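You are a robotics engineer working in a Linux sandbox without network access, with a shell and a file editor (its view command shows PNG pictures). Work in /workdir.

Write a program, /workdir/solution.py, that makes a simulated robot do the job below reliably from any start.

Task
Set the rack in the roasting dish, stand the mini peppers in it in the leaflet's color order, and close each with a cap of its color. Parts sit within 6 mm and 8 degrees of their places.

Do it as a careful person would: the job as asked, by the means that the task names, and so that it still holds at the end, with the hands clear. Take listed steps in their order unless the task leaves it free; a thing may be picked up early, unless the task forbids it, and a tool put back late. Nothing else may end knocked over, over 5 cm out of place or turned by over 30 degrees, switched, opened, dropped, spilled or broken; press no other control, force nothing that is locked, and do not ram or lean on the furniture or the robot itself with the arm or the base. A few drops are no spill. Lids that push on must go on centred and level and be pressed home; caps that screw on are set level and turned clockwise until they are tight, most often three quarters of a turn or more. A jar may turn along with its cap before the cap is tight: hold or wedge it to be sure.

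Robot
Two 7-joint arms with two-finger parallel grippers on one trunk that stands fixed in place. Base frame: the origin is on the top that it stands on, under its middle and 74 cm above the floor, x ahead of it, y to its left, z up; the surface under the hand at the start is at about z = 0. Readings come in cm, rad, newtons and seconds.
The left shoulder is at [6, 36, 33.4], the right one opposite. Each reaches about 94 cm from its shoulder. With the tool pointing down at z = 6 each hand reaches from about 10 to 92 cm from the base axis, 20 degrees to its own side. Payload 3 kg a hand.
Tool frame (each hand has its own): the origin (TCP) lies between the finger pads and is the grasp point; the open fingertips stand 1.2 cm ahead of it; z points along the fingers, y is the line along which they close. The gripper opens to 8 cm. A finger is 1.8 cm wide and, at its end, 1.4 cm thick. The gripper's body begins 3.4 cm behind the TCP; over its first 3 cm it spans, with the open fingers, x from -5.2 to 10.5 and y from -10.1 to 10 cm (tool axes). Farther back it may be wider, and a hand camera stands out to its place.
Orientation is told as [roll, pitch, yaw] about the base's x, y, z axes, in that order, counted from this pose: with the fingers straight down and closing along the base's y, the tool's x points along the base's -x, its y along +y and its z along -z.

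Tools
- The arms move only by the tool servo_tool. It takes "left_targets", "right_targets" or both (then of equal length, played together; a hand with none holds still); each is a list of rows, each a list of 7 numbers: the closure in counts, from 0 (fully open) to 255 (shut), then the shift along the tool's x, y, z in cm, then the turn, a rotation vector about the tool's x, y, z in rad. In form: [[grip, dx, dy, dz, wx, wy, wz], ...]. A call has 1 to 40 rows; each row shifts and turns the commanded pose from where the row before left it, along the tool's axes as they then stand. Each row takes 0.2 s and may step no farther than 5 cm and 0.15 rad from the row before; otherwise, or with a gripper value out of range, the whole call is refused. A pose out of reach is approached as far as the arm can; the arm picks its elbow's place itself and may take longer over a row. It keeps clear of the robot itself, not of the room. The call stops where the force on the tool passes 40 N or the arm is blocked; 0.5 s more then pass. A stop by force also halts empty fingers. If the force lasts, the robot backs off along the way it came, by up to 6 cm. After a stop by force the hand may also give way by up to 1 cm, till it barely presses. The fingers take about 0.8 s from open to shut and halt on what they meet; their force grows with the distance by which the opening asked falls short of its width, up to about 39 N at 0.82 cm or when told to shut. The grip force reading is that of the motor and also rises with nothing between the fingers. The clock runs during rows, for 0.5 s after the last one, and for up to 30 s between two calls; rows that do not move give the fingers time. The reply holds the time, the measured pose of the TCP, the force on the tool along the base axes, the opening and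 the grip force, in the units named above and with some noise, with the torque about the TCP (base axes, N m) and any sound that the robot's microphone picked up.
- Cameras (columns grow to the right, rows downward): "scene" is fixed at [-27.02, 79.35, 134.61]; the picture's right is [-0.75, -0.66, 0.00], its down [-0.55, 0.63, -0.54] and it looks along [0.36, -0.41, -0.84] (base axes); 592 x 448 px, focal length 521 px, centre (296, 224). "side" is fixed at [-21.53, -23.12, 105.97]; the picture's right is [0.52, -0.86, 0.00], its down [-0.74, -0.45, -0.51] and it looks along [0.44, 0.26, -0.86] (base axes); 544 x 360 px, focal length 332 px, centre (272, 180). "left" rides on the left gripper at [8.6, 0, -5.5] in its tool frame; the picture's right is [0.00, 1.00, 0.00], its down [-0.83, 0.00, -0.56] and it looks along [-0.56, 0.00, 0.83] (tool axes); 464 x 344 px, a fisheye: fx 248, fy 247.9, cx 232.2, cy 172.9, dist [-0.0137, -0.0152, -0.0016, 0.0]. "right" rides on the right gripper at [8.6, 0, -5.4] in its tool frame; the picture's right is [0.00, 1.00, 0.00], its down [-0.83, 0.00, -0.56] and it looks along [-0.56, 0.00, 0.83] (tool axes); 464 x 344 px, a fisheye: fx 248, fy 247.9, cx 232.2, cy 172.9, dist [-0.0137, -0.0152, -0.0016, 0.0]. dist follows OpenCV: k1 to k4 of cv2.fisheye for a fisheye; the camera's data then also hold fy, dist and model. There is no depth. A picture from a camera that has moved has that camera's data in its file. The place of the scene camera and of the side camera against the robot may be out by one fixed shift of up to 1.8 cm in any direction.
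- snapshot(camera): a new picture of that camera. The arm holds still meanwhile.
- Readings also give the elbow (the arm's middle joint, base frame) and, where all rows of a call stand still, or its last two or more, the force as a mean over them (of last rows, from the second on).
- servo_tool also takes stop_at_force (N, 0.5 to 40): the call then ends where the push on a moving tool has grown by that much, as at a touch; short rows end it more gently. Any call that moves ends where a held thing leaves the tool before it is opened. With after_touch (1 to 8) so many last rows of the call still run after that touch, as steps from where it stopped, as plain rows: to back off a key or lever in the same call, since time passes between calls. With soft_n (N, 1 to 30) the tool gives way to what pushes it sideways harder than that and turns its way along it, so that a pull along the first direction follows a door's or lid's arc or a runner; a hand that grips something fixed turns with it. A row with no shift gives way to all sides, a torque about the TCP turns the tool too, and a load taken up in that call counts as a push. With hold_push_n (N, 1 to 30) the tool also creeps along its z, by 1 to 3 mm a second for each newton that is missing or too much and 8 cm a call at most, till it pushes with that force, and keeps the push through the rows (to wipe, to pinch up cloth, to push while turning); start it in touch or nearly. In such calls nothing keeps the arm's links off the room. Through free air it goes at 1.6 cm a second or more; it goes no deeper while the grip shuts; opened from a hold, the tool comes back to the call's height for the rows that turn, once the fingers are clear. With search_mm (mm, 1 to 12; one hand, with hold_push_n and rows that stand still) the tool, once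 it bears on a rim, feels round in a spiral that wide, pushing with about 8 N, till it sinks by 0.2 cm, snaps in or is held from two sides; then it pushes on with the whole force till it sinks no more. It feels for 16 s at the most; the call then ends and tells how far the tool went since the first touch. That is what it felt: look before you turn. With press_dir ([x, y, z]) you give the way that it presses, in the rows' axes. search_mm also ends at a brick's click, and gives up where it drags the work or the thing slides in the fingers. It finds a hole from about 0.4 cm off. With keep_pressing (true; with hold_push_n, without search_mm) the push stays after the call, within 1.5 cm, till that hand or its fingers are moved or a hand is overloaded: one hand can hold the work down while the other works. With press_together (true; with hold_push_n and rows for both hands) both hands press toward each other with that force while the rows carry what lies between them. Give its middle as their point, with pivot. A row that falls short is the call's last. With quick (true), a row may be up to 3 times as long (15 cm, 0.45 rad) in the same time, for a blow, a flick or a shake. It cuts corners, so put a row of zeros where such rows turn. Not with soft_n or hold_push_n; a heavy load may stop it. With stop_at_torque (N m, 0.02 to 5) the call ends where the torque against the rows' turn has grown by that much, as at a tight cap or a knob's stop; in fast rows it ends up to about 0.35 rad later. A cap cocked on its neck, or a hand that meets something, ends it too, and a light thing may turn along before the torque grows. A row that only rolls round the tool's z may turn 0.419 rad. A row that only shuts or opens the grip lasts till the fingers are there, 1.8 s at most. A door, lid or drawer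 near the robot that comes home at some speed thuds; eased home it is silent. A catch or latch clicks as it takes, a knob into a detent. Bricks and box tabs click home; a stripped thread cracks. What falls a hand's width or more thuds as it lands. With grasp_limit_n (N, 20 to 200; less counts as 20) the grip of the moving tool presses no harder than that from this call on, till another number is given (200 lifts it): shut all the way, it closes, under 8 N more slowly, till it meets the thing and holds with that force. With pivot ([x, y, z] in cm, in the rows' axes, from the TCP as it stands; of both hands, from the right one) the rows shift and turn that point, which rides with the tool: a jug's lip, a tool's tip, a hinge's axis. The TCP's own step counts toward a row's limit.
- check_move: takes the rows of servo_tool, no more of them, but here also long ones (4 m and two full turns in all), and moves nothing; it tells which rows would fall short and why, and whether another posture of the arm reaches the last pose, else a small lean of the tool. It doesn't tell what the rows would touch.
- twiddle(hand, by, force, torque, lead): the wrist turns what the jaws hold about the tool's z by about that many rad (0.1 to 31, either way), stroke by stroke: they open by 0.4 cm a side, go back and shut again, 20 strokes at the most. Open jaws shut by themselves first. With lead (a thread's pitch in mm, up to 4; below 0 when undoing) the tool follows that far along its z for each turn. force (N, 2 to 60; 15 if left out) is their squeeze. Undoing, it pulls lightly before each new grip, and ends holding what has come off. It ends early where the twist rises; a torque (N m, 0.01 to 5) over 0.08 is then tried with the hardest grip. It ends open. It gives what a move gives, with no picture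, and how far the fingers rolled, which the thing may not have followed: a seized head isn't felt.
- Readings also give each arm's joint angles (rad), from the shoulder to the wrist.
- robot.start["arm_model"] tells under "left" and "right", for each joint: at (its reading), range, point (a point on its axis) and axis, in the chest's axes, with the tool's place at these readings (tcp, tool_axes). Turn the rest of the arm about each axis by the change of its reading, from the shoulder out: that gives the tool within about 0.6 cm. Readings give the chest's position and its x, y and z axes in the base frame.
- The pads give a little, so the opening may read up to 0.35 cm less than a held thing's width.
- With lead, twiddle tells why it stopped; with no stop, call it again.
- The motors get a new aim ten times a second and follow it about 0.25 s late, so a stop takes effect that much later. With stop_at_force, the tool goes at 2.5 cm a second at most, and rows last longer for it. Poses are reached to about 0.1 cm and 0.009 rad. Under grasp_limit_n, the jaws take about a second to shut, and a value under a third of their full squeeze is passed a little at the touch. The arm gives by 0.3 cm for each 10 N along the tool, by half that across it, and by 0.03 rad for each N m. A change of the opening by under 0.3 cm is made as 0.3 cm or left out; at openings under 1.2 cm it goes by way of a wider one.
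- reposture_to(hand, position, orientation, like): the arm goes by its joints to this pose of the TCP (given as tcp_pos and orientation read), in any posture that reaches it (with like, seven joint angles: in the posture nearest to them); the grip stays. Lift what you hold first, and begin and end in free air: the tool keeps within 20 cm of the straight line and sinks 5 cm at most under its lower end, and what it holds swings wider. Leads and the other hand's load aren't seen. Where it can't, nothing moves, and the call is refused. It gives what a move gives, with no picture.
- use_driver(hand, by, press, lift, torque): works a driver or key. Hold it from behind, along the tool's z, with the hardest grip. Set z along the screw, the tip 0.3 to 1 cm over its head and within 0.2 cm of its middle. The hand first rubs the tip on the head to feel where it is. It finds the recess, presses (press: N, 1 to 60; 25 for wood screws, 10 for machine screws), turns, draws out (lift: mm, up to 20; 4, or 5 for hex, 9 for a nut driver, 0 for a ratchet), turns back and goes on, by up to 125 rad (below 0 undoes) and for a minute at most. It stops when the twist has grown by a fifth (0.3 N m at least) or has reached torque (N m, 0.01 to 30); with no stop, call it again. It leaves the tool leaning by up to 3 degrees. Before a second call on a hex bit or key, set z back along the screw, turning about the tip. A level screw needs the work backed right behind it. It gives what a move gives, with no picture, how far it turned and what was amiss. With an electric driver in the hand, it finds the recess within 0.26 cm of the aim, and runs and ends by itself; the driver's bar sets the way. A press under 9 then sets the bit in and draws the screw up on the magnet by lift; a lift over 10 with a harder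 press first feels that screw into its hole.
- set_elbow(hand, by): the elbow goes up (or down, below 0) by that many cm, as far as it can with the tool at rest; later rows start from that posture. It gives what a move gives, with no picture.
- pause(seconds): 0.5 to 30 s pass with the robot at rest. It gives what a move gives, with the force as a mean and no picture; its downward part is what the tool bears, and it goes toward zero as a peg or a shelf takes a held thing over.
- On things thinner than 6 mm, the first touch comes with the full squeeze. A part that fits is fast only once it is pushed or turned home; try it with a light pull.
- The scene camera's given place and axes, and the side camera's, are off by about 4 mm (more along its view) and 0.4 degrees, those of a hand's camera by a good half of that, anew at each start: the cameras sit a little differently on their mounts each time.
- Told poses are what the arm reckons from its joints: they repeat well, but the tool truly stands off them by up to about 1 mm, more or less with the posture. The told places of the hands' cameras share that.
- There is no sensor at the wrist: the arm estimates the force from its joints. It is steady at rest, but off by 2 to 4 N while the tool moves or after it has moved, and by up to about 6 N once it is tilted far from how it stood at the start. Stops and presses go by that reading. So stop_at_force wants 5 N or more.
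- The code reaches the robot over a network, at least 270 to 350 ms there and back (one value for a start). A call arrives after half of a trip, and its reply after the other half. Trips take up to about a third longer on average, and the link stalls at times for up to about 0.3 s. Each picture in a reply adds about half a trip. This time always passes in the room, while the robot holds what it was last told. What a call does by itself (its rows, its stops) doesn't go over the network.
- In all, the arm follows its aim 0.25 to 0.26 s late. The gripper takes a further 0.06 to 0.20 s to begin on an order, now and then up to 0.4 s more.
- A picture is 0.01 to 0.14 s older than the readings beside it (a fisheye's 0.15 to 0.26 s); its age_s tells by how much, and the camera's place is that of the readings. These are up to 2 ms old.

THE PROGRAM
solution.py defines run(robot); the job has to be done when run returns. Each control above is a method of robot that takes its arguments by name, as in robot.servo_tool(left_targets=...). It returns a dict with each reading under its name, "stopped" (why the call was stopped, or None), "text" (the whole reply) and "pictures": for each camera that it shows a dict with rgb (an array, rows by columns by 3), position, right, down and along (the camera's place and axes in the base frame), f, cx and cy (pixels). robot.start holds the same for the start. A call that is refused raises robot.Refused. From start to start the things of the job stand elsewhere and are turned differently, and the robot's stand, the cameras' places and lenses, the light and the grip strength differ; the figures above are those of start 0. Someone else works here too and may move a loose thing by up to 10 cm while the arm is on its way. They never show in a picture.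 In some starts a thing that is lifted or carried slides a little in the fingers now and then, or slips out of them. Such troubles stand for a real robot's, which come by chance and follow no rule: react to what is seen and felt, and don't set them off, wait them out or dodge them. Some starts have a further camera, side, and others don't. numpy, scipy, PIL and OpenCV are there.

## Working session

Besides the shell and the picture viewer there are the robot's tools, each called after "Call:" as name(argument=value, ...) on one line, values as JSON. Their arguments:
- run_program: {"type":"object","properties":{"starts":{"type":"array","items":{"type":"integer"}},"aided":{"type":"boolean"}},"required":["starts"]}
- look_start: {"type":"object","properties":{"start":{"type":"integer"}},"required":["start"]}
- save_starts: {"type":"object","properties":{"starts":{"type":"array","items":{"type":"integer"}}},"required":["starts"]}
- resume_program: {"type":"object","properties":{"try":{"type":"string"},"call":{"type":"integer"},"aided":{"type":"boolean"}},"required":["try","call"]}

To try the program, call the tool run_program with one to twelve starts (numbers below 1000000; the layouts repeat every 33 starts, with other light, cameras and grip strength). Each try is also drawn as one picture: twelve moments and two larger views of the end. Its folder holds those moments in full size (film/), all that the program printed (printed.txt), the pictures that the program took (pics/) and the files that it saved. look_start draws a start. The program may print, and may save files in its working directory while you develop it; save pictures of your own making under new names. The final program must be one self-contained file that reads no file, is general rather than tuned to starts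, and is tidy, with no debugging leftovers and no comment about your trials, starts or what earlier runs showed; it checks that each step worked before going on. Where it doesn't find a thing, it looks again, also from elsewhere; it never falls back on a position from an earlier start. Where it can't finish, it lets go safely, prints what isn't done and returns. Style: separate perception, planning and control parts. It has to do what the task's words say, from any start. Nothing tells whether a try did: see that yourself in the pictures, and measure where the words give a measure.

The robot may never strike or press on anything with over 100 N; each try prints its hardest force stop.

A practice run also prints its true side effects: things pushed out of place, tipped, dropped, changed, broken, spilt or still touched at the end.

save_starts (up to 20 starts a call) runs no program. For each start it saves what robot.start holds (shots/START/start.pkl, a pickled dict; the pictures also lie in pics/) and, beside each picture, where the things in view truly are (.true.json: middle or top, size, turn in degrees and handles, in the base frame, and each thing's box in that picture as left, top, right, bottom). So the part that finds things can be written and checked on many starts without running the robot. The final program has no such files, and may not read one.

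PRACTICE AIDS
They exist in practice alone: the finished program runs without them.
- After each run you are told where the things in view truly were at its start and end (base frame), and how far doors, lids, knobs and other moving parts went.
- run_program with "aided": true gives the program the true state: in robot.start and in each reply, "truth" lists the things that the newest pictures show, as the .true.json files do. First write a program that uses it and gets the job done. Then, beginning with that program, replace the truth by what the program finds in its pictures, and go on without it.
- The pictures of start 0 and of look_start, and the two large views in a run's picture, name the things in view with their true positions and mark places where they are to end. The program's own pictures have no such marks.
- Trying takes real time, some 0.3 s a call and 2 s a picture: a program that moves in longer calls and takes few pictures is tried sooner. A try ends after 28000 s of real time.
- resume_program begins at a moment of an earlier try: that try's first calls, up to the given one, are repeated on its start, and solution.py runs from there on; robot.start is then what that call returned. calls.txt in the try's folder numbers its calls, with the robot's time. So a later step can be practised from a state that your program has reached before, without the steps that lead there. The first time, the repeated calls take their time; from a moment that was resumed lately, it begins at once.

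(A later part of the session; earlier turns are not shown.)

```bash
cd /workdir; cat src/10_model*; cat src/60_transfer*
```

```text
# ----------------------------------------------------------------------------------------------
# The things of the job
# ----------------------------------------------------------------------------------------------

COLOURS = ("red", "orange", "yellow", "green")

DISH_HALF, DISH_RIM, DISH_FLOOR, DISH_WALL = (17.25, 9.5), 3.4, 0.4, 0.3
RACK_HALF, RACK_TOP = (16.65, 8.9), 2.4
KNOB_RADIUS, KNOB_TOP = 0.87, 5.0
HOLES, HOLE_RADIUS = grid((4.3, -4.3), (12.0, 4.0, -4.0, -12.0))[:, ::-1], 2.55
BOARD_HALVES, BOARD_TOP = ((16.4, 8.95), (15.85, 8.0)), 1.0
SHEET_WIDTH, SHEET_HEIGHT, SHEET_LEAN, SHEET_FOOT = 42.0, 29.7, np.radians(25), 20.0
PLAN_SCALE = (0.304, 0.318)     # of the leaflet's drawing of the rack from above
NEAR_CORNER = np.array([66.0, -51.0])   # until the walls have been seen, the arms keep within this


@dataclass(frozen=True, eq=False)
class Shape:
    """A kind of part. Its origin is the middle of its bottom, and its z points to its top."""
    name: str
    middle: float           # height of its middle
    profile: tuple = ()     # (height, radius) of the coloured skin, which has four lobes
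    rests: tuple = (0.0,)   # tilts at which it lies still
    play: float = 0.3       # how far off the middle of its seat it may be set down


RACK = Shape("rack", RACK_TOP)
PEPPER = Shape("pepper", 2.9, ((0.0, 1.25), (0.35, 1.74), (1.1, 2.07), (2.4, 2.36), (4.2, 2.55), (5.6, 2.5)),
               rests=(0.0, np.radians(85), np.pi), play=0.25)
CAP = Shape("cap", 1.2, ((0.7, 2.39), (1.2, 2.37), (1.67, 2.11), (2.03, 1.42)),
            rests=(0.0, np.radians(27), np.radians(130)), play=0.15)
PLUG, CALYX, STEM = ((0.0, 1.35), (0.7, 1.65)), ((1.9, 1.0),), ((2.2, 0.5), (3.9, 0.8))
PEPPER_HEIGHT, LOBES = 5.6, 0.028
PEPPER_LEAN, CAP_LEAN = 0.7, 0.9    # of one that has toppled against the edge of a hole, or between peppers
MOUTH = ((PEPPER_HEIGHT, 1.94),)


@dataclass(eq=False)
class Part:
    shape: Shape
    colour: str
    pose: np.ndarray
    views: list = field(default_factory=list)   # the latest pictures that show it at this pose
    score: float = 0.0                          # how well it matched them, up to 1
    proven: bool = False                        # seen well from two places, or held
    tint: float = 0.0                           # the evidence that it is orange rather than red
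    stuck: bool = False                         # no way to take it from here has been found

    @property
    def centre(self):
        return self.pose[:3, 3] + self.shape.middle * self.pose[:3, 2]

    @property
    def oddness(self):
        """From 0 at a tilt at which the part lies still to 1 at one at which it needs a prop."""
        return np.clip(np.abs(np.array(self.shape.rests) - tilt_of(self.pose)).min() / 0.3 - 0.5, 0, 1)

    @property
    def credit(self):
        return self.score - 0.15 * self.oddness

    def become(self, other):
        vars(self).update(vars(other))

    def add_tint(self, tint):
        self.tint += tint
        if self.colour in ("red", "orange"):
            self.colour = "orange" if self.tint > 0 else "red"

    def __str__(self):
        return f"{self.colour} {self.shape.name}"


def atop(pepper):
    """The pose of a cap that closes an upright pepper."""
    mouth = apply(pepper.pose, [(0, 0, PEPPER_HEIGHT)])[0]
    return flat_pose(*mouth[:2], yaw_of(pepper.pose), DISH_FLOOR + PEPPER_HEIGHT - PLUG[1][0])


@dataclass
class World:
    """What is known of the table. Dish, rack and boards have their x along their long side."""
    corner: np.ndarray = field(default_factory=NEAR_CORNER.copy)
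    leaflet: np.ndarray = None
    order: list = None                              # the colour of each hole
    dish: np.ndarray = None
    rack: np.ndarray = None                         # None while it is carried
    boards: list = field(default_factory=list)      # (half sizes, pose)
    parts: list = field(default_factory=list)       # the peppers and caps that are not being carried
    doubts: set = field(default_factory=set)        # "dish" or "rack", if it may have been moved

    def without(self, part):
        return replace(self, rack=None if part.shape is RACK else self.rack,
                       parts=[other for other in self.parts if other is not part])

    def rack_part(self):
        return Part(RACK, "steel", self.rack)

    def rack_seated(self):
        if self.rack is None:
            return False
        miss = to_local(self.dish, self.rack[:3, 3]) - DISH_FLOOR * UP
        return np.all(np.abs(miss) < (0.9, 0.9, 0.3)) and tilt_of(self.rack) < 0.02

    def rack_seat(self, rack):
        """Where the rack belongs, the same way round as at a pose that it has."""
        return self.dish @ flat_pose(0, 0, np.pi * (dot(rack[:3, 0], self.dish[:3, 0]) < 0), DISH_FLOOR)

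    def in_dish(self, part):
        return within(self.dish, DISH_HALF, part.centre)

    def over_the_rack(self, point):
        return self.rack is not None and within(self.rack, RACK_HALF, point)

    def over_a_hole(self, point, play=1.5):
        return np.linalg.norm(to_local(self.rack, point)[:2] - HOLES, axis=1).min() < play

    def in_a_hole(self, part):
        """Whether the part is a pepper that stands on the dish's floor in one of the rack's holes."""
        return (part.shape is PEPPER and self.rack_seated() and tilt_of(part.pose) < 0.25
                and part.pose[2, 3] < DISH_FLOOR + 1.0 and self.over_a_hole(part.centre, 1.2))

    def filled(self):
        """Whether peppers stand in the rack; it then can only move along with the dish."""
        return any(map(self.in_a_hole, self.parts))

    def is_capped(self, part):
        return part.shape is PEPPER and any(
            cap.shape is CAP and np.linalg.norm(to_local(part.pose, cap.centre) - (PEPPER_HEIGHT + 0.5) * UP) < 2.0
            for cap in self.parts)

    def pepper_under(self, part):
        """If the part is a cap that sits on a pepper in a hole, be it cocked: that pepper."""
        if part.shape is CAP and tilt_of(part.pose) < 0.6:
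            for pepper in filter(self.in_a_hole, self.parts):
                if np.linalg.norm(to_local(atop(pepper), part.centre) - CAP.middle * UP) < 1.5:
                    return pepper
        return None

    def seat(self, shape, hole):
        """Where the pepper of a hole belongs, or its cap."""
        if shape is PEPPER:
            return flat_pose(*apply(self.rack, [(*HOLES[hole], 0)])[0, :2], yaw_of(self.rack), DISH_FLOOR)
        return atop(self.seated(PEPPER, hole))

    def aim(self, shape, hole):
        """A seat, shifted within its play so that the offsets of rack, pepper and cap don't add up."""
        seat = self.seat(shape, hole)
        shifts = apply(self.dish, np.c_[HOLES, np.zeros(len(HOLES))]) - seat[:3, 3] * (1, 1, 0)
        shift = min(shifts, key=np.linalg.norm)
        return pose(shift * shape.play / max(np.linalg.norm(shift), RACK.play)) @ seat

    def seated(self, shape, hole):
        """The part that sits as it should at a hole, or None."""
        if not self.rack_seated() or (shape is CAP and not self.seated(PEPPER, hole)):
            return None
        seat = self.seat(shape, hole)
        for part in self.parts:
            miss = part.centre - apply(seat, [(0, 0, shape.middle)])[0]
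            if (part.shape is shape and part.colour == self.order[hole] and np.linalg.norm(miss[:2]) < 0.9
                    and abs(miss[2]) < 0.5 and tilt_of(part.pose) < np.radians(8)):
                return part
        return None

    def open_holes(self, shape):
        return [hole for hole in range(len(HOLES)) if not self.seated(shape, hole)]

    def loose(self, shape):
        """The proven parts of a shape that have yet to be placed: of each colour the likeliest two in all."""
        placed = [self.seated(shape, hole) for hole in range(len(HOLES))]
        loose = []
        for colour in COLOURS:
            alike = [part for part in self.parts if part.shape is shape and part.colour == colour]
            alike.sort(key=lambda part: (part not in placed, not part.proven, -part.score))
            loose += [part for part in alike[:self.order.count(colour)] if part.proven and part not in placed]
        return loose

    def strays(self):
        """The parts that are stuck, or have fallen into the dish but neither into a hole nor onto a pepper."""
        return [part for shape in (PEPPER, CAP) for part in self.loose(shape)
                if part.stuck or self.in_dish(part) and not (self.in_a_hole(part) or self.pepper_under(part))]

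    def missing(self, shape):
        return len(self.open_holes(shape)) - len(self.loose(shape))

    def next_shape(self):
        if not self.rack_seated():
            return RACK
        return PEPPER if self.open_holes(PEPPER) else CAP

    def undone(self):
        if self.order is None:
            return ["the rack", "all peppers", "all caps"]
        return ["the rack"] * (not self.rack_seated()) + [
            f"{self.order[hole]} {shape.name} {hole + 1}" for shape in (PEPPER, CAP) for hole in self.open_holes(shape)]

# ----------------------------------------------------------------------------------------------
# Planning: grips, and where to take a part next
# ----------------------------------------------------------------------------------------------

HOVER, LOW_HOVER, HOVER_PLAY = 9.0, 5.0, 3.0
LEVELS = np.array([0.0, 1.0, 2.5, 4.5, 6.5, HOVER])
SPINS = pose(rotation=turn(UP, np.radians(np.arange(0, 360, 15))))
RELEASE_PLAY, EASY_COST = 1.2, 9.0


@dataclass
class Grips:
    """Ways to hold a part across one width: tool poses in the part's frame, and their costs."""
    tools: np.ndarray
    width: float
    costs: np.ndarray
    misfit: tuple = (-0.7, 0.3)     # the bounds within which the shut fingers may miss that width


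def side_grips(heights, width, contact, lean=0.0, straight_cost=0.0):
    """Grips across the part's axis at every pitch. The pads touch it contact ahead of the TCP;
    lean moves that spot toward the lower corner of pitched pads."""
    pitch, height = grid(np.radians(np.arange(-180, 180, 10)), heights).T
    turned = turn((0, 1, 0), pitch) @ TOOL_DOWN
    spot = np.stack(np.broadcast_arrays(-lean * np.sin(pitch) * (np.cos(pitch) > 0), 0.0, contact), -1)
    tools = pose(np.outer(height, UP) - (turned @ spot[..., None])[..., 0], turned)
    return Grips(tools, width, 0.5 * np.abs(height - heights[0]) + straight_cost * (np.abs(np.sin(pitch)) < 0.1))


def knob_grips():
    grips = side_grips((4.0,), 2 * KNOB_RADIUS, 0.4)
    return Grips((SPINS[:, None] @ grips.tools).reshape(-1, 4, 4), grips.width, np.tile(grips.costs, len(SPINS)))


def end_grips():
    """Grips of a pepper from its bottom to its mouth, deep and shallow, at twice as many spins."""
    turned = [((0, 0, 1), (side, 0, 0), (0, side, 0)) for side in (1, -1)]
    tools = [pose(rotation=turn(UP, spin)) @ pose((-short, 0, PEPPER_HEIGHT / 2), turned)
             for short, spin in grid((0.2, 0.8), np.radians((0, 7.5)))]
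    return Grips(np.concatenate(tools), PEPPER_HEIGHT, np.repeat((1.0, 2.0), 4), misfit=(-1.4, 0.3))


def rough_grips(height, slant, width):
    """Grips, deep and shallow, that close at a slant (degrees) to the part's axis. It may well turn in them."""
    frame = pose(height * UP, turn((1, 0, 0), np.radians(90 - slant)))
    pitch, short = grid(np.radians(np.arange(-180, 180, 15)), (0.0, 0.6)).T
    tools = frame @ pose(rotation=turn((0, 1, 0), pitch)) @ pose(np.outer(short, -UP))
    return Grips(tools, width, 2.0 * short, misfit=(0.4 - width, 0.8))


# Pads that lie straight along a pepper's ribs are apt to cling to it.
GRIPS = {RACK: [knob_grips()], PEPPER: [side_grips((3.9, 4.5, 3.2), 4.9, 0.4, straight_cost=1.5), end_grips()],
         CAP: [side_grips((1.05,), 4.6, 0.7, lean=0.9)]}
HIGH_CAP_GRIPS = [side_grips((1.45,), 4.6, 0.7, lean=0.9)]      # they keep off the pepper under a cap
ROUGH_GRIPS = {PEPPER: [rough_grips(3.2, 30, 6.8), rough_grips(3.3, 50, 6.7), rough_grips(3.4, 70, 6.1)],
               CAP: [rough_grips(1.8, 30, 4.5), rough_grips(1.3, 50, 4.6), rough_grips(1.1, 70, 4.8),
                     rough_grips(3.2, 70, 1.4), rough_grips(3.2, 90, 1.2)]}     # the last two take it by the stem


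def skewed_styles(amount, cost):
    skews = amount * np.array([(0.2, 0, 0), (-0.2, 0, 0), (0, 0, 0.25), (0, 0, -0.25)])
    return [(1.9, pose(rotation=skew), rise, cost + 1.5 * (rise < HOVER))
            for skew in Rotation.from_rotvec(skews).as_matrix() for rise in (HOVER, LOW_HOVER)]


# Ways to come at a part, in groups from roomy to cramped: (play of the fingers, their skew, rise, cost).
PICK_STYLES = ([(2.4, pose(), HOVER, 0.0), (1.4, pose(), HOVER, 1.0)],
               [(1.9, pose(), LOW_HOVER, 3.0)] + skewed_styles(1.0, 4.0), skewed_styles(1.8, 10.0))


@dataclass
class Stop:
    """One end of a transfer: the tool's pose, the posture a rise above it and the fingers' opening."""
    hand: str
    tool: np.ndarray
    hover: np.ndarray
    rise: float
    gap: float
    part_pose: np.ndarray
    cost: float
    skew: np.ndarray = field(default_factory=pose)      # of the fingers; the part turns by it as they close


@dataclass
class Transfer:
    part: Part
    pick: Stop
    place: Stop
    grips: Grips
    cost: float


@dataclass
class Move:
    """A transfer and its end: a hole, one of some poses aside, or for the rack the dish."""
    transfer: Transfer
    hole: int = None
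    aside: np.ndarray = None
    bars: bool = False          # the part may well be in its place, but bars the way to another
    rough: bool = False         # no proper grip fits the part where it lies

    def goals(self, world, part):
        """The poses at which the part may be left as the world now stands; None if there is none."""
        if part.shape is RACK:
            return spun(RACK, world.rack_seat(part.pose))
        if not self.bars and any(part is world.seated(part.shape, hole) for hole in range(len(HOLES))):
            return None
        if self.aside is not None:
            return self.aside
        if part.shape is not world.next_shape() or part.colour != world.order[self.hole]:
            return None
        return spun(part.shape, world.aim(part.shape, self.hole))


def on_a_pepper(shape, T):
    return shape is CAP and T[2, 3] > DISH_FLOOR + RACK_TOP + 1.0


def spun(shape, T):
    """The poses that are as good as this one for a part of that shape."""
    if shape is RACK:
        return T[None]
    return (T if tilt_of(T) < 0.01 else axis_pose(T[:3, 3], T[:3, 2])) @ SPINS


def approaches(space, tools, gap, rise, shunned):
    """For each tool pose: the cost of coming down onto it from so far above, and the posture to start from."""
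    costs, hovers = np.full(len(tools), np.inf), np.zeros((len(tools), 7))
    spheres = hand_balls(gap)
    keep = np.flatnonzero((tools[:, 2, 2] < -0.3) & (np.abs(tools[:, 2, 1]) < 0.35))
    room = np.full(len(keep), np.inf)
    for level in LEVELS * rise / HOVER:
        here = space.hand_room(raised(tools[keep], level), spheres)
        room = np.minimum(room, here + (0.5 if level == 0 else 0))
        keep, room = keep[here > 0.1], room[here > 0.1]
    index, q, strain = space.stances(tools[keep], rolls=24)
    total = (strain + 0.5 * travel(q, space.q) + 4.0 * np.maximum(1.0 - room[index], 0) ** 2
             + 3.0 * (1 + tools[keep[index], 2, 2]) + 4.0 * np.abs(tools[keep[index], 2, 1])
             + 0.03 * np.maximum(-np.sign(space.arm.shoulder[1]) * tools[keep[index], 1, 3], 0))
    order = np.lexsort((total, index))
    best = order[np.arange(len(order)) - np.searchsorted(index[order], index[order]) < 3]
    index, q, total = keep[index[best]], q[best], total[best]
    if len(index) == 0:
        return costs, hovers
    above = raised(tools[index], rise)
    way_up = space.arm.follow(q, above)
    room = space.arm_room(way_up[:, 1::2]).min(1)
    reached = np.linalg.norm(space.arm.forward(way_up[:, -1])[0][:, :3, 3] - above[:, :3, 3], axis=1) < 0.2
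    total += 2.0 * np.maximum(travel(way_up[:, -1], q) - 0.6, 0) + 0.25 * np.maximum(2.0 - room, 0) ** 2
    total += 1.0 * ~space.arm.akin(way_up[:, -1], space.q, HOVER_PLAY) + 3.0 * space.arm.may_swing(way_up).any(1)
    for posture in shunned:
        tool = space.arm.forward(posture)[0]
        alike = (np.abs(dot(above[:, :3, 1], tool[:3, 1])) > 0.9) & (dot(above[:, :3, 2], tool[:3, 2]) > 0.9)
        total += 2.5 * (alike & (np.linalg.norm(above[:, :3, 3] - tool[:3, 3], axis=1) < 2.5))
        total += 2.5 * (travel(way_up[:, -1], posture) < 0.4)
    good = np.flatnonzero(reached & (room > 0) & (space.arm.slack(way_up).min(1) > 0.1))
    for k in good[np.argsort(-total[good])]:
        costs[index[k]], hovers[index[k]] = total[k], way_up[k, -1]
    return costs, hovers


class Planner:
    """Plans transfers in a given world. The arm that isn't used is taken to be at rest."""

    def __init__(self, arms, postures, rests, shunned):
        self.arms, self.postures, self.rests, self.shunned = arms, postures, rests, shunned
        self.known_picks = {}

    def space(self, world, hand):
        return Space(self.arms, hand, {**self.rests, hand: self.postures[hand]}, world_solids(world))

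    def stops(self, world, hand, poses, grips, gap, rise=HOVER):
        """For each grip: the best stop with the part at one of the poses, or None."""
        tools, gap = poses[:, None] @ grips, min(gap, FULL_GAP)
        costs, hovers = approaches(self.space(world, hand), tools.reshape(-1, 4, 4), gap, rise, self.shunned[hand])
        costs, hovers = costs.reshape(tools.shape[:2]), hovers.reshape(*tools.shape[:2], 7)
        return [Stop(hand, tools[i, j], hovers[i, j], rise, gap, poses[i], costs[i, j])
                if costs[i, j] < np.inf else None for j, i in enumerate(costs.argmin(0))]

    def picks(self, world, hand, part, grips):
        """For each grip: the best stop that takes the part, in the roomiest style that can."""
        def stops(play, skew, rise, cost):
            return [stop and replace(stop, cost=stop.cost + cost, skew=skew)
                    for stop in self.stops(world, hand, poses, grips.tools @ skew, grips.width + play, rise)]

        key = (hand, part, id(grips))
        if key not in self.known_picks:
            poses = spun(part.shape, part.pose)
            if on_a_pepper(part.shape, part.pose):
                poses = poses[np.abs(poses[:, 2, 1]) < 0.13]    # both pads level with its rim
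            for styles in PICK_STYLES:
                self.known_picks[key] = [cheapest(alike) for alike in zip(*(stops(*style) for style in styles))]
                if any(self.known_picks[key]) or part.shape is RACK:
                    break
        return self.known_picks[key]

    def places(self, world, hand, part, grips, width, goals):
        """For each grip: the best stop that leaves the part at one of the goals."""
        world = world.without(part)
        others = [solid for other in world.parts for solid in part_solids(other)]
        lowered = np.stack([placed(raised(goals, level), part_balls(part.shape)) for level in LEVELS])
        free = clearance(others, lowered).min(0) > -0.3
        if not free.any():
            return [None] * len(grips)
        return self.stops(world, hand, goals[free], grips, width + RELEASE_PLAY)

    def place(self, world, hand, part, grip, width, goals):
        """The best stop for a part that is held; a pepper or a cap may lean a little, as it rights itself."""
        if part.shape is RACK:
            return self.places(world, hand, part, grip[None], width, goals)[0]
        grip = pose(rotation=turn(UP, np.pi / 2 - np.arctan2(grip[1, 1], grip[0, 1]))) @ grip
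        middle = part.shape.middle * UP
        for angles in ((0.0,), (-0.06, 0.06), (-0.12, 0.12)):
            leans = pose(middle, turn((0, 1, 0), angles)) @ pose(-middle)
            stop = cheapest(self.places(world, hand, part, leans @ grip, width, goals))
            if stop:
                return stop
        return None

    def can_place(self, world, part, goals):
        """Whether any grip at all could leave the part at one of the goals."""
        return any(any(self.places(world, hand, part, grips.tools, grips.width, goals))
                   for grips in GRIPS[part.shape] for hand in HANDS)

    def transfer(self, world, part, goals, hands=HANDS, rough=False):
        """The cheapest way to carry the part to one of the goals in one go, or None."""
        best, least = None, np.inf
        ways = (ROUGH_GRIPS if rough else GRIPS)[part.shape]
        if on_a_pepper(part.shape, part.pose) and not rough:
            ways = HIGH_CAP_GRIPS
        for hand in hands:
            reach = np.linalg.norm(np.vstack([part.centre, goals[0, :3, 3]]) - self.arms[hand].shoulder, axis=1)
            for grips in ways if reach.max() < 94 else ():
                picks = self.picks(world, hand, part, grips)
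                usable = [j for j, pick in enumerate(picks) if pick]
                places = self.places(world, hand, part, grips.tools[usable], grips.width, goals) if usable else ()
                for j, place in zip(usable, places):
                    cost = picks[j].cost + grips.costs[j] + place.cost if place else np.inf
                    if cost < least:
                        best, least = Transfer(part, picks[j], place, grips, cost), cost
        return best

    def way(self, world, part, goals, stages, limit):
        """The first transfer on a way to the goals with so many stops between, and its goals."""
        if stages == 0:
            transfer = self.transfer(world, part, goals)
            return (transfer, goals) if transfer and transfer.cost < limit else None
        for between in set_down_poses(world, part, self.arms, goals[0, :3, 3], upright=stages == 1):
            transfer = self.transfer(world, part, between)
            if transfer and transfer.cost < limit:
                moved = replace(part, pose=come_to_rest(part, transfer.place.part_pose))
                later = replace(world, parts=world.without(part).parts + [moved])
                if self.way(later, moved, goals, stages - 1, limit):
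                    return transfer, between
        return None

    def next_move(self, world):
        """The handiest move that brings the job on; failing that, one that gets a part out of the way."""
        shape = world.next_shape()
        if shape is RACK:
            in_the_way = [part for part in world.parts if world.in_dish(part) or world.over_the_rack(part.centre)]
            transfer = self.transfer(world, world.rack_part(), spun(RACK, world.rack_seat(world.rack)))
            return self.move_aside(world, in_the_way) or (transfer and Move(transfer))
        for stray in world.strays():
            if move := self.move_aside(world, [stray]) or self.make_way_to(world, stray) or self.dislodge(world, stray):
                return move
        holes = sorted(world.open_holes(shape), key=lambda hole: min(
            np.linalg.norm(world.seat(PEPPER, hole)[:2, 3] - arm.shoulder[:2]) for arm in self.arms.values()))
        pairs = [(part, hole) for hole in holes for part in world.loose(shape) if part.colour == world.order[hole]]
        for stages, limit in ((0, EASY_COST), (1, EASY_COST), (0, 2 * EASY_COST), (1, 2 * EASY_COST),
                              (2, 2 * EASY_COST), (0, np.inf), (1, np.inf), (2, np.inf)):
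            for part, hole in list(pairs):
                goals = spun(shape, world.aim(shape, hole))
                if (stages, limit) == (1, EASY_COST) and not self.can_place(world, part, goals):
                    pairs.remove((part, hole))
                elif way := self.way(world, part, goals, stages, limit):
                    return Move(way[0], aside=way[1]) if stages else Move(way[0], hole=hole)
        return self.move_aside(world, sorted(world.loose(shape), key=world.in_dish, reverse=True))

    def move_aside(self, world, parts):
        for part in parts:
            for upright in (True, False):
                for goals in set_down_poses(world, part, self.arms, part.centre, upright):
                    transfer = self.transfer(world, part, goals)
                    if transfer:
                        return Move(transfer, aside=goals)
        return None

    def make_way_to(self, world, stray):
        """A move that takes out of the dish what most bars the hand from a part, if that is of any use."""
        alone, others = replace(stray), world.without(stray).parts
        move = self.move_aside(replace(world, parts=[alone, *filterfalse(world.in_dish, others)]), [alone])
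        if move is None:
            return None
        pick = move.transfer.pick
        path = np.stack([placed(raised(pick.tool, level), hand_balls(pick.gap)) for level in LEVELS])
        room = {part: clearance(part_solids(part), path).min() for part in others
                if world.in_dish(part) and not world.is_capped(part)}
        move = self.move_aside(world, [part for part in sorted(room, key=room.get) if room[part] < 1.0])
        return move and replace(move, bars=True)

    def dislodge(self, world, part):
        """A move that takes a part by a rough grip, and lets it go the same way up just above a free spot."""
        spots = free_spots(world, part, self.arms, part.centre) + 0.8 * UP
        for goals in tilted_poses(part, spots, tilt_of(part.pose)):
            if transfer := self.transfer(world, part, goals, rough=True):
                return Move(transfer, aside=goals, rough=True)
        return None


def cheapest(stops):
    return min(filter(None, stops), key=lambda stop: stop.cost, default=None)


def come_to_rest(part, T):
    """Where a part that is let go at a pose ends: a slightly tilted one rights itself."""
    if tilt_of(T) > 1.2:
        return T
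    return pose((*T[:2, 3], body_points(replace(part, pose=T))[:, 2].min()))


def free_spots(world, part, arms, toward, count=5):
    """Level, roomy spots (x, y, height) on or beside the boards, handy for a part bound for a point.
    If both arms reach none of the best, one that they do is added."""
    spots = grid(np.arange(16, 62, 2), np.arange(-56, 84, 2), [0])
    near, level = np.zeros(len(spots), bool), np.ones(len(spots), bool)
    for half, board in world.boards:
        inside = within(board, np.array(half) - 3.0, spots)
        near |= within(board, np.array(half) + (4.0, 14.0), spots)
        level &= inside | ~within(board, np.array(half) + 4.5, spots)
        spots[inside, 2] = BOARD_TOP
    spots = spots[near & level]
    obstacles = world_solids(replace(world.without(part), boards=[]))[1:]
    room = clearance(obstacles, balls(spots + 2.5 * UP, 2.6)[:, None], limit=10.0)
    radius = np.array([np.linalg.norm(spots[:, :2] - arm.shoulder[:2], axis=1) for arm in arms.values()])
    cost = (0.03 * (np.linalg.norm(spots - part.centre, axis=1) + np.linalg.norm(spots - toward, axis=1))
            - 0.4 * room + 0.15 * np.maximum(34 - radius.min(0), 0))
    shared, chosen = radius.max(0) < 65, []
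    for i in np.argsort(cost):
        wanted = len(chosen) < count or shared[i] and not shared[chosen].any()
        if wanted and room[i] > 2.5 and np.all(np.linalg.norm(spots[chosen] - spots[i], axis=1) > 9.0):
            chosen.append(i)
    return spots[chosen]


def resting_at(part, spot, tilt, headings):
    """Poses of a part that just touches a spot with its axis so far tilted toward the headings."""
    T = pose(rotation=turn((0, 1, 0), tilt))
    lowest, centre = body_points(replace(part, pose=T))[:, 2].min(), replace(part, pose=T).centre
    T[:3, 3] = -centre[0], 0, -lowest
    return pose(spot) @ headings @ T


def tilted_poses(part, spots, tilt):
    for spot in spots[:3]:
        for heading in SPINS[::4]:
            yield spun(part.shape, resting_at(part, spot, tilt, heading))


def set_down_poses(world, part, arms, toward, upright):
    """Sets of poses, best first, at which a part could be put down to take it anew."""
    spots = free_spots(world, part, arms, toward)
    if upright:
        for tilt in (0.0, 0.25) if part.shape is PEPPER else (0.0, 0.45, 0.9):
            for spot in spots:
                yield np.concatenate([resting_at(part, spot, way * tilt, SPINS) for way in {1, -1 if tilt else 1}])
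    else:
        yield from tilted_poses(part, spots, PEPPER.rests[1] if part.shape is PEPPER else CAP.rests[2])
```

```bash
cd /workdir; cat src/30_parts*
```

```text
# ----------------------------------------------------------------------------------------------
# Perception: peppers and caps
# ----------------------------------------------------------------------------------------------

AT_REST = springs((3.0, 3.0, 0.25), (0.12, 0.12, 0.6))
IN_A_HOLE = springs((3.0, 3.0, 0.02), (0.005, 0.005, 0.6))
ON_A_PEPPER = springs((0.5, 0.5, 0.3), (0.15, 0.15, 0.6))
NO_MATCH, FAIR_MATCH, GOOD_MATCH = 0.3, 0.68, 0.8
SIGHT_RANGE, CLOSE_RANGE, VIEWS_KEPT = 55.0, 38.0, 3
CROSS = cv2.getStructuringElement(cv2.MORPH_CROSS, (3, 3))


@lru_cache
def mesh(profile, lobes=0.0):
    ring = circle(40) * (1 + lobes * np.cos(np.arange(40) * 4 * 2 * np.pi / 40))[:, None]
    return np.vstack([ring * radius + (0, 0, height) for height, radius in profile])


def body_points(part):
    extra = [mesh(PLUG), mesh(STEM)] if part.shape is CAP else []
    return apply(part.pose, np.vstack([mesh(part.shape.profile, LOBES)] + extra))


def pieces(world, part, eye):
    """What is seen of a part, as convex pieces from back to front: (points, colour label)."""
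    label, eye = LABELS[part.colour], to_local(part.pose, eye)
    skin = apply(part.pose, mesh(part.shape.profile, LOBES))
    if part.shape is CAP:
        plug, calyx, stem = (apply(part.pose, mesh(profile)) for profile in (PLUG, CALYX, STEM))
        if eye[2] < PLUG[1][0]:
            return [(stem, UNSURE), (skin, label), (plug, DULL)]
        return [(skin, label), (calyx, GREEN if label == GREEN else DULL), (stem, UNSURE)]
    if world.over_the_rack(part.centre):
        skin[:, 2] = np.maximum(skin[:, 2], world.rack[2, 3] + RACK_TOP)
    if unit(eye - (0, 0, PEPPER_HEIGHT))[2] < 0.25:
        return [(skin, label)]
    return [(skin, label), (apply(part.pose, mesh(MOUTH, LOBES)), HOLLOW)]


def contour(view, points, count):
    """Evenly spaced points on the outline of a convex piece, and the ways out of it."""
    pixels = view.project(points)
    hull = cv2.convexHull(pixels.astype(np.float32), returnPoints=False)[:, 0]
    hull = np.r_[hull, hull[0]]
    run = np.r_[0, np.cumsum(np.linalg.norm(np.diff(pixels[hull], axis=0), axis=1))]
    spots = np.stack([np.interp((np.arange(count) + 0.5) * run[-1] / count, run, column)
                      for column in points[hull].T], -1)
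    along = np.diff(points[hull], axis=0)[np.searchsorted(run, (np.arange(count) + 0.5) * run[-1] / count) - 1]
    normals = unit(np.cross(along, spots - view.eye))
    return spots, normals * np.sign(dot(normals, spots - points.mean(0)))[:, None]


class Backdrop:
    """One picture as the setting of one part: the other parts behind it, and all that hides it."""

    def __init__(self, world, view, part, others):
        self.world, self.view = world, view
        self.behind, self.hidden = np.full(view.blind.shape, DULL, np.uint8), view.blind | view.carried
        sight, distance = unit(part.centre - view.eye), np.linalg.norm(part.centre - view.eye)
        for other in sorted(others, key=lambda other: -np.linalg.norm(other.centre - view.eye)):
            offset = other.centre - view.eye
            if dot(unit(offset), sight) < np.cos(min(12 / np.linalg.norm(offset), 1.0)):
                continue
            for points, label in pieces(world, other, view.eye):
                if np.linalg.norm(offset) < distance:
                    view.fill(self.hidden, points, 1)
                else:
                    view.fill(self.behind, points, label)
        if world.dish is not None and within(world.dish, np.add(DISH_HALF, 5.0), part.centre):
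            self.hide_behind_dish(part)

    def hide_behind_dish(self, part):
        dish, corner = self.world.dish, np.array([*DISH_HALF, DISH_RIM])
        spot, eye = to_local(dish, part.centre), to_local(dish, self.view.eye)
        if np.any((np.abs(spot) > corner) & (eye * np.sign(spot) < corner)):
            nearby = np.clip(spot + grid((-5, 5), (-5, 5), (-9, 9)), corner * (-1, -1, 0), corner)
            self.view.fill(self.hidden, apply(dish, nearby), 1)

    def visible_share(self, part):
        offset = part.centre - self.view.eye
        if np.linalg.norm(offset) > SIGHT_RANGE or self.view.screened(part.centre):
            return 0.0
        return 1 - lookup(self.hidden, self.view.project(body_points(part)), outside=1).mean()

    def labels(self, drawn):
        image = self.behind.copy()
        for points, label in drawn:
            self.view.fill(image, points, label)
        return image

    def edges(self, part, reach):
        drawn = pieces(self.world, part, self.view.eye)
        image = self.labels(drawn)
        outlines = [contour(self.view, points, int(8 * np.ptp(points, axis=0).max()))
                    for points, label in drawn if label != UNSURE]
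        points, normals = (np.vstack(column) for column in zip(*outlines))
        pixels = self.view.project(points)
        across = 2.0 * unit(self.view.project(points + 0.1 * normals) - pixels)
        inside, outside = lookup(image, pixels - across), lookup(image, pixels + across)
        keep = (inside != outside) & (np.maximum(inside, outside) != UNSURE)
        keep &= lookup(self.hidden, pixels - across, 1) + lookup(self.hidden, pixels + across, 1) == 0
        if keep.sum() < 6:
            return None
        points, normals, inside, outside = points[keep], normals[keep], inside[keep], outside[keep]
        on_top = to_local(part.pose, points)[:, 2] > PEPPER_HEIGHT - 0.1
        on_rim = on_top & (drawn[-1][1] == HOLLOW) & (inside != HOLLOW)

        def contrast(spots):
            fall = np.zeros((UNSURE,) + spots.shape[:2])
            for label in {*inside, *outside} - {DULL, HOLLOW}:
                fall[label] = falls(self.view.maps["colours"][label], spots) / 3
            signal = fall[inside, np.arange(len(spots))] - fall[outside, np.arange(len(spots))]
            darkening = falls(self.view.maps["bright"], spots) / 2
            signal[on_rim] = np.maximum(signal, darkening)[on_rim]
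            if reach < 0.7:
                signal[inside == HOLLOW] = -darkening[inside == HOLLOW]
            return signal

        return find_edges(self.view, points, normals, reach, contrast)

    def match(self, part):
        """The overlap of the part's skin with its colour in the picture, from 0 to 1."""
        label, drawn = LABELS[part.colour], pieces(self.world, part, self.view.eye)
        own, near, rim = (np.zeros_like(self.hidden) for _ in range(3))
        for points, _ in drawn:
            self.view.fill(own, points, 1)
            self.view.fill(near, points + 0.4 * (points - points.mean(0)), 1)
        if drawn[-1][1] == HOLLOW:
            self.view.fill(rim, apply(part.pose, mesh(PEPPER.profile[-1:], LOBES)), 1)
        image = self.labels(drawn)
        crisp = cv2.morphologyEx(image, cv2.MORPH_GRADIENT, CROSS) == 0
        spots = np.nonzero(near & ~self.hidden & (own | (self.behind == DULL)) & (image != UNSURE) & crisp)
        skin, hollow, on_rim = image[spots] == label, image[spots] == HOLLOW, (rim[spots] > 0) & (image[spots] == label)
        colour, bright = self.view.maps["colours"][label][spots], self.view.maps["bright"][spots]
        seen, stray = ramp(colour, 0.15, 0.6), ramp(colour, 0.4, 0.9) * (1 - 0.5 * own[spots])
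        doubt = ramp(seen[skin].sum() / (skin.sum() + 1), 0.05, 0.25)
        if hollow.sum() > 10 and on_rim.sum() > 10:
            shade = np.median(bright[hollow])
            seen[on_rim] = np.maximum(seen, 0.85 * ramp(bright - shade, 0.3, 0.6))[on_rim]
            stray[hollow] *= ramp(bright[hollow] - np.median(bright[on_rim]), -0.45, -0.15)
            doubt *= 0.6 + 0.4 * ramp(np.median(bright[on_rim]) - shade, 0.0, 0.25)
        stem = self.view.maps["colours"][GREEN][(image == UNSURE) & (own > self.hidden)]
        if len(stem) > 20:
            doubt *= 0.6 + 0.4 * ramp(stem.mean(), 0.0, 0.08)
        return doubt * seen[skin].sum() / (skin.sum() + stray[~skin].sum() + 1)

    def tint(self, part):
        """Above 0 for an orange skin and below for a red one, told by its least glaring pixels."""
        skin = np.zeros_like(self.hidden)
        for points, label in pieces(self.world, part, self.view.eye):
            self.view.fill(skin, points, label == WARM)
        u, v = self.view.maps["chroma"][:, skin > self.hidden]
        if len(u) < 50:
            return 0.0
        pure = u + v >= np.percentile(u + v, 70)
        return np.clip(np.mean(v[pure] - 0.6 * (u[pure] - 0.6)) - 0.08, -0.1, 0.1) * min(len(u), 1500)


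def rest_levels(world, part, spot):
    """The heights at which the part's lowest point may rest near that spot."""
    ring = spot + 1.5 * circle(8)
    levels = np.zeros(len(ring))
    for half, board in world.boards:
        levels[within(board, half, ring)] = BOARD_TOP
    if world.dish is not None:
        levels[within(world.dish, DISH_HALF, ring)] = DISH_FLOOR
    levels = set(levels)
    if world.over_the_rack(spot):
        may_sink = world.over_a_hole(spot) if part.shape is CAP else abs(part.pose[2, 2]) > 0.5
        levels = (levels if may_sink else set()) | {world.rack[2, 3] + RACK_TOP}
    for other in world.parts:
        distance, rim = np.linalg.norm(other.centre[:2] - spot[:2]), other.pose[2, 3] + PEPPER_HEIGHT
        if part.shape is CAP and other.shape is PEPPER and tilt_of(other.pose) < 0.25 and distance < 3.6:
            levels |= {rim, rim - PLUG[1][0]} if distance < 2.6 else {rim}
    return np.array(sorted(levels))


def settled(world, part, T):
    """The pose, drawn toward a height and a tilt at which the part rests if it is near them."""
    def attraction(misses, width):
        miss = misses[np.argmin(np.abs(misses))]
        return miss / (1 + (miss / width) ** 4)

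    lowest = min(body_points(replace(part, pose=T))[::2], key=itemgetter(2))
    drop = attraction(rest_levels(world, part, lowest) - lowest[2], 0.9)
    tip = attraction(np.array(part.shape.rests) - tilt_of(T), 0.15)
    return nudged(T, np.r_[0, 0, drop, tip * unit(np.cross(UP, T[:3, 2]))])


def level_or_cocked(pepper, T, was_cocked):
    """The pose of a cap on a pepper, from a fit. Off its seat, its plug rides on the rim and tips it back."""
    seat = apply(atop(pepper), [CAP.middle * UP])[0]
    miss = apply(T, [CAP.middle * UP])[0] - seat
    astray = (miss - 2.0 * T[:3, 2]) * (1, 1, 0)
    middle = seat + miss * (1, 1, 0)
    if np.linalg.norm(astray) + 0.6 * miss[2] < (0.3 if was_cocked else 0.57):
        return pose(middle - CAP.middle * UP, turn(UP, yaw_of(T)))
    axis = unit(UP - 0.25 * unit(astray))
    return axis_pose(middle + 0.1 * UP - CAP.middle * axis, axis)


def fit_part(part, backdrops, reaches, anchor=None, stiffness=AT_REST, slack=1.0):
    """The part moved onto its edges in the pictures, and scored by the last of them."""
    def gather(T, reach):
        found = [backdrop.edges(replace(part, pose=T), reach) for backdrop in backdrops]
        return [edges for edges in found if edges is not None]

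    def standing(T):
        return flat_pose(*T[:2, 3], yaw_of(T), DISH_FLOOR)

    def closing(T):
        return pose(atop(pepper)[:3, 3], turn(UP, yaw_of(T)))

    world = backdrops[0].world
    pepper = None if anchor else world.pepper_under(part)
    if pepper:
        anchor, stiffness = closing, ON_A_PEPPER
    elif anchor is None and world.in_a_hole(part):
        anchor, stiffness = standing, IN_A_HOLE
    T = fit_pose(part.pose, gather, anchor or partial(settled, world, part), stiffness / slack, reaches)
    fitted = replace(part, pose=level_or_cocked(pepper, T, tilt_of(part.pose) > 0.2) if pepper else T,
                     views=[backdrop.view for backdrop in backdrops])
    fitted.score = backdrops[-1].match(fitted)
    return fitted


def corroborate(world, part, others, earlier):
    """Sharpen a part found in one picture by the earlier ones that agree. Also gives its merit."""
    chosen = [Backdrop(world, part.views[-1], part, others)]
    single = part.score
    for view in sorted(earlier, key=lambda view: np.linalg.norm(view.eye - part.centre)):
        backdrop = Backdrop(world, view, part, others)
        if (len(chosen) == VIEWS_KEPT or any(np.linalg.norm(view.eye - b.view.eye) < 3.0 for b in chosen)
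                or backdrop.visible_share(part) < 0.6 or backdrop.match(part) < NO_MATCH):
            continue
        joint = fit_part(part, [backdrop] + chosen, (0.8, 0.5, 0.4, 0.3))
        if joint.score > single - 0.05 and backdrop.match(joint) > FAIR_MATCH:
            part, chosen = joint, [backdrop] + chosen
            part.proven |= min(joint.score, backdrop.match(joint)) > GOOD_MATCH
    return part, sum(backdrop.match(part) - 0.5 for backdrop in chosen)


def guesses(world, view, pixel, colour):
    """Every way in which a pepper or a cap could rest with its middle at that pixel, and its odds."""
    ways = [(PEPPER, 0.0, 1, 0.0), (PEPPER, PEPPER.rests[1], 8, -0.01), (PEPPER, np.pi, 1, -0.06),
            (CAP, 0.0, 1, 0.0), (CAP, CAP.rests[2], 5, -0.06)]
    if world.over_the_rack(spot := view.meet(pixel, 4.5)):
        ways.append((PEPPER, PEPPER_LEAN, 6, 0.1) if world.over_a_hole(spot, 2.5) else (CAP, CAP_LEAN, 6, 0.1))
    for shape, tilt, count, odds in ways:
        for heading in circle(count):
            part = Part(shape, colour, axis_pose((0, 0, 0), np.sin(tilt) * heading + np.cos(tilt) * UP))
            above = part.centre[2] - body_points(part)[:, 2].min()
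            levels = {level for z in (above, above + 5) for level in rest_levels(world, part, view.meet(pixel, z))}
            for level in levels:
                shift = view.meet(pixel, level + above) - part.centre
                yield replace(part, pose=pose(shift) @ part.pose), odds


def identify(world, view, pixel, colour, others, earlier):
    """The part that best explains a patch of colour, or None."""
    tried = [(part, odds) for part, odds in guesses(world, view, pixel, colour)]
    backdrop = Backdrop(world, view, tried[0][0], others)
    if backdrop.visible_share(tried[0][0]) < 0.5:
        return None
    tried = [(fit_part(part, [backdrop], (1.2, 0.8, 0.5)), odds) for part, odds in tried]
    finalists = []
    for part, odds in sorted(tried, key=lambda entry: -entry[0].credit - entry[1])[:4]:
        part = fit_part(part, [backdrop], (0.5, 0.4, 0.3))
        if part.score > FAIR_MATCH - 0.1:
            part, merit = corroborate(world, part, others, earlier)
            finalists.append((part, merit + odds + part.credit - part.score))
    part = max(finalists, key=itemgetter(1), default=(None,))[0]
    if part is None or part.score < FAIR_MATCH:
        return None
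    part.add_tint(backdrop.tint(part))
    return part


def mark(view, mask, world, parts):
    """Paint the parts, a little enlarged, into a mask of the picture."""
    for part in parts:
        for points, _ in pieces(world, part, view.eye) if view.faces(part.centre) else ():
            view.fill(mask, points + 0.12 * (points - points.mean(0)), 1)
    return mask


def patches(world, view, parts):
    """The middles and colours of the patches that none of the parts explains, the biggest first."""
    taken, found = mark(view, view.blind | view.carried, world, parts), []
    for colour, strength in zip(("red", "yellow", "green"), view.maps["colours"]):
        mask = ((strength > 0.5) & (taken == 0)).astype(np.uint8)
        filled = np.zeros_like(mask)
        for outline in cv2.findContours(cv2.morphologyEx(mask, cv2.MORPH_CLOSE, np.ones((3, 3))),
                                        cv2.RETR_EXTERNAL, cv2.CHAIN_APPROX_SIMPLE)[0]:
            hull = cv2.convexHull(outline)
            span = np.linalg.norm(view.meet(outline[0, 0], 3.0) - view.eye) / view.focal[0]
            cv2.drawContours(filled, [hull if cv2.contourArea(hull) * span ** 2 < 36 else outline], -1, 1, cv2.FILLED)
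        depth = cv2.GaussianBlur(cv2.distanceTransform(np.pad(filled, 1), cv2.DIST_L2, 5)[1:-1, 1:-1], (0, 0), 2)
        while depth.max() > 4:
            row, column = np.unravel_index(np.argmax(depth), depth.shape)
            radius, pixel = float(depth[row, column]), np.array([column, row], float)
            spot = view.meet(pixel, 3.0)
            size = radius * np.linalg.norm(spot - view.eye) / view.focal[0]
            disc = cv2.circle(np.zeros_like(mask), (int(column), int(row)), int(1.6 * radius), 1, cv2.FILLED) > 0
            depth[disc] = 0
            if size > 1.1 and np.sum(disc & (mask > 0)) > 0.7 * radius ** 2 and spot[0] < world.corner[0] + 3:
                found.append((size, pixel, colour))
    return [entry[1:] for entry in sorted(found, key=lambda entry: -entry[0])]


def review(world, view, part, earlier):
    """Hold a known part against a new picture, and sharpen its pose. Gives whether it is still there."""
    others = world.without(part).parts
    backdrop = Backdrop(world, view, part, others)
    distance = np.linalg.norm(view.eye - part.centre)
    if (backdrop.visible_share(part) < 0.7 or world.is_capped(part)
            or (world.pepper_under(part) and distance > CLOSE_RANGE)):
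        return True
    seen_closer = any(1.5 * np.linalg.norm(old.eye - part.centre) < distance for old in part.views[-1:])
    fresh = fit_part(part, [backdrop], (0.8, 0.5, 0.4, 0.3))
    if fresh.score < NO_MATCH:
        return False
    matches = fresh.score >= max(FAIR_MATCH, min(part.score, 0.85) - 0.12)
    rival = None
    if (not matches or fresh.oddness > 0.5) and not (seen_closer or world.in_a_hole(part) or world.pepper_under(part)):
        rival = identify(world, view, view.project(fresh.centre), part.colour, others, [*earlier, *part.views])
    if rival and rival.credit > fresh.credit + 0.1 and rival.score > GOOD_MATCH:
        part.become(rival)
    elif matches:
        if not (seen_closer and len(part.views) > 1):
            part.become(corroborate(world, fresh, others, part.views)[0])
        part.add_tint(backdrop.tint(fresh))
    else:
        part.score += (0.2 if seen_closer or world.in_a_hole(part) else 0.5) * (fresh.score - part.score)
    return part.score > FAIR_MATCH - 0.08


def cap_on(world, view, pepper):
    """The cap that the picture shows in place of a pepper's open mouth, or None."""
    caps = [Part(CAP, colour, atop(pepper), tint=pepper.tint) for colour in COLOURS
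            if colour == pepper.colour or LABELS[colour] != LABELS[pepper.colour] and colour != "orange"]
    backdrop = Backdrop(world, view, caps[0], world.parts)
    if np.linalg.norm(pepper.centre - view.eye) > CLOSE_RANGE or backdrop.visible_share(caps[0]) < 0.9:
        return None
    cap = fit_part(max(caps, key=backdrop.match), [backdrop], (0.8, 0.5, 0.4, 0.3))
    return cap if cap.score > 0.9 else None


def check_caps(world, views):
    """Fit each cap that sits on a pepper anew, to all the pictures at once."""
    for cap in filter(world.pepper_under, world.parts):
        backdrops = [Backdrop(world, view, cap, world.without(cap).parts) for view in views]
        seen = fit_part(replace(cap, pose=atop(world.pepper_under(cap))), backdrops, (0.8, 0.5, 0.4, 0.3), slack=2.0)
        cap.pose, cap.views = seen.pose, seen.views


def update_parts(world, view, earlier, dish_confirmed=True):
    """Bring the known parts in line with a new picture: confirm, move, drop and add them."""
    for pepper in [part for part in world.parts if world.in_a_hole(part) and not world.is_capped(part)]:
        cap = cap_on(world, view, pepper)
        world.parts += [cap] if cap else []
    for part in sorted(world.parts, key=lambda part: np.linalg.norm(part.centre - view.eye)):
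        if review(world, view, part, earlier):
            continue
        if world.in_dish(part) and not dish_confirmed:
            world.doubts.add("dish")
            return
        world.parts.remove(part)
        earlier = [*earlier, *part.views]
    for pixel, colour in patches(world, view, world.parts):
        part = identify(world, view, pixel, colour, world.parts, earlier)
        rivals = [other for other in world.parts if part and overlap(part, other)]
        if part and all(part.score > rival.score and not world.is_capped(rival) for rival in rivals):
            world.parts = [other for other in world.parts if other not in rivals] + [part]


def overlap(part, other):
    return np.linalg.norm(part.centre - other.centre) < (3.8 if part.shape is other.shape is PEPPER else 2.3)
```

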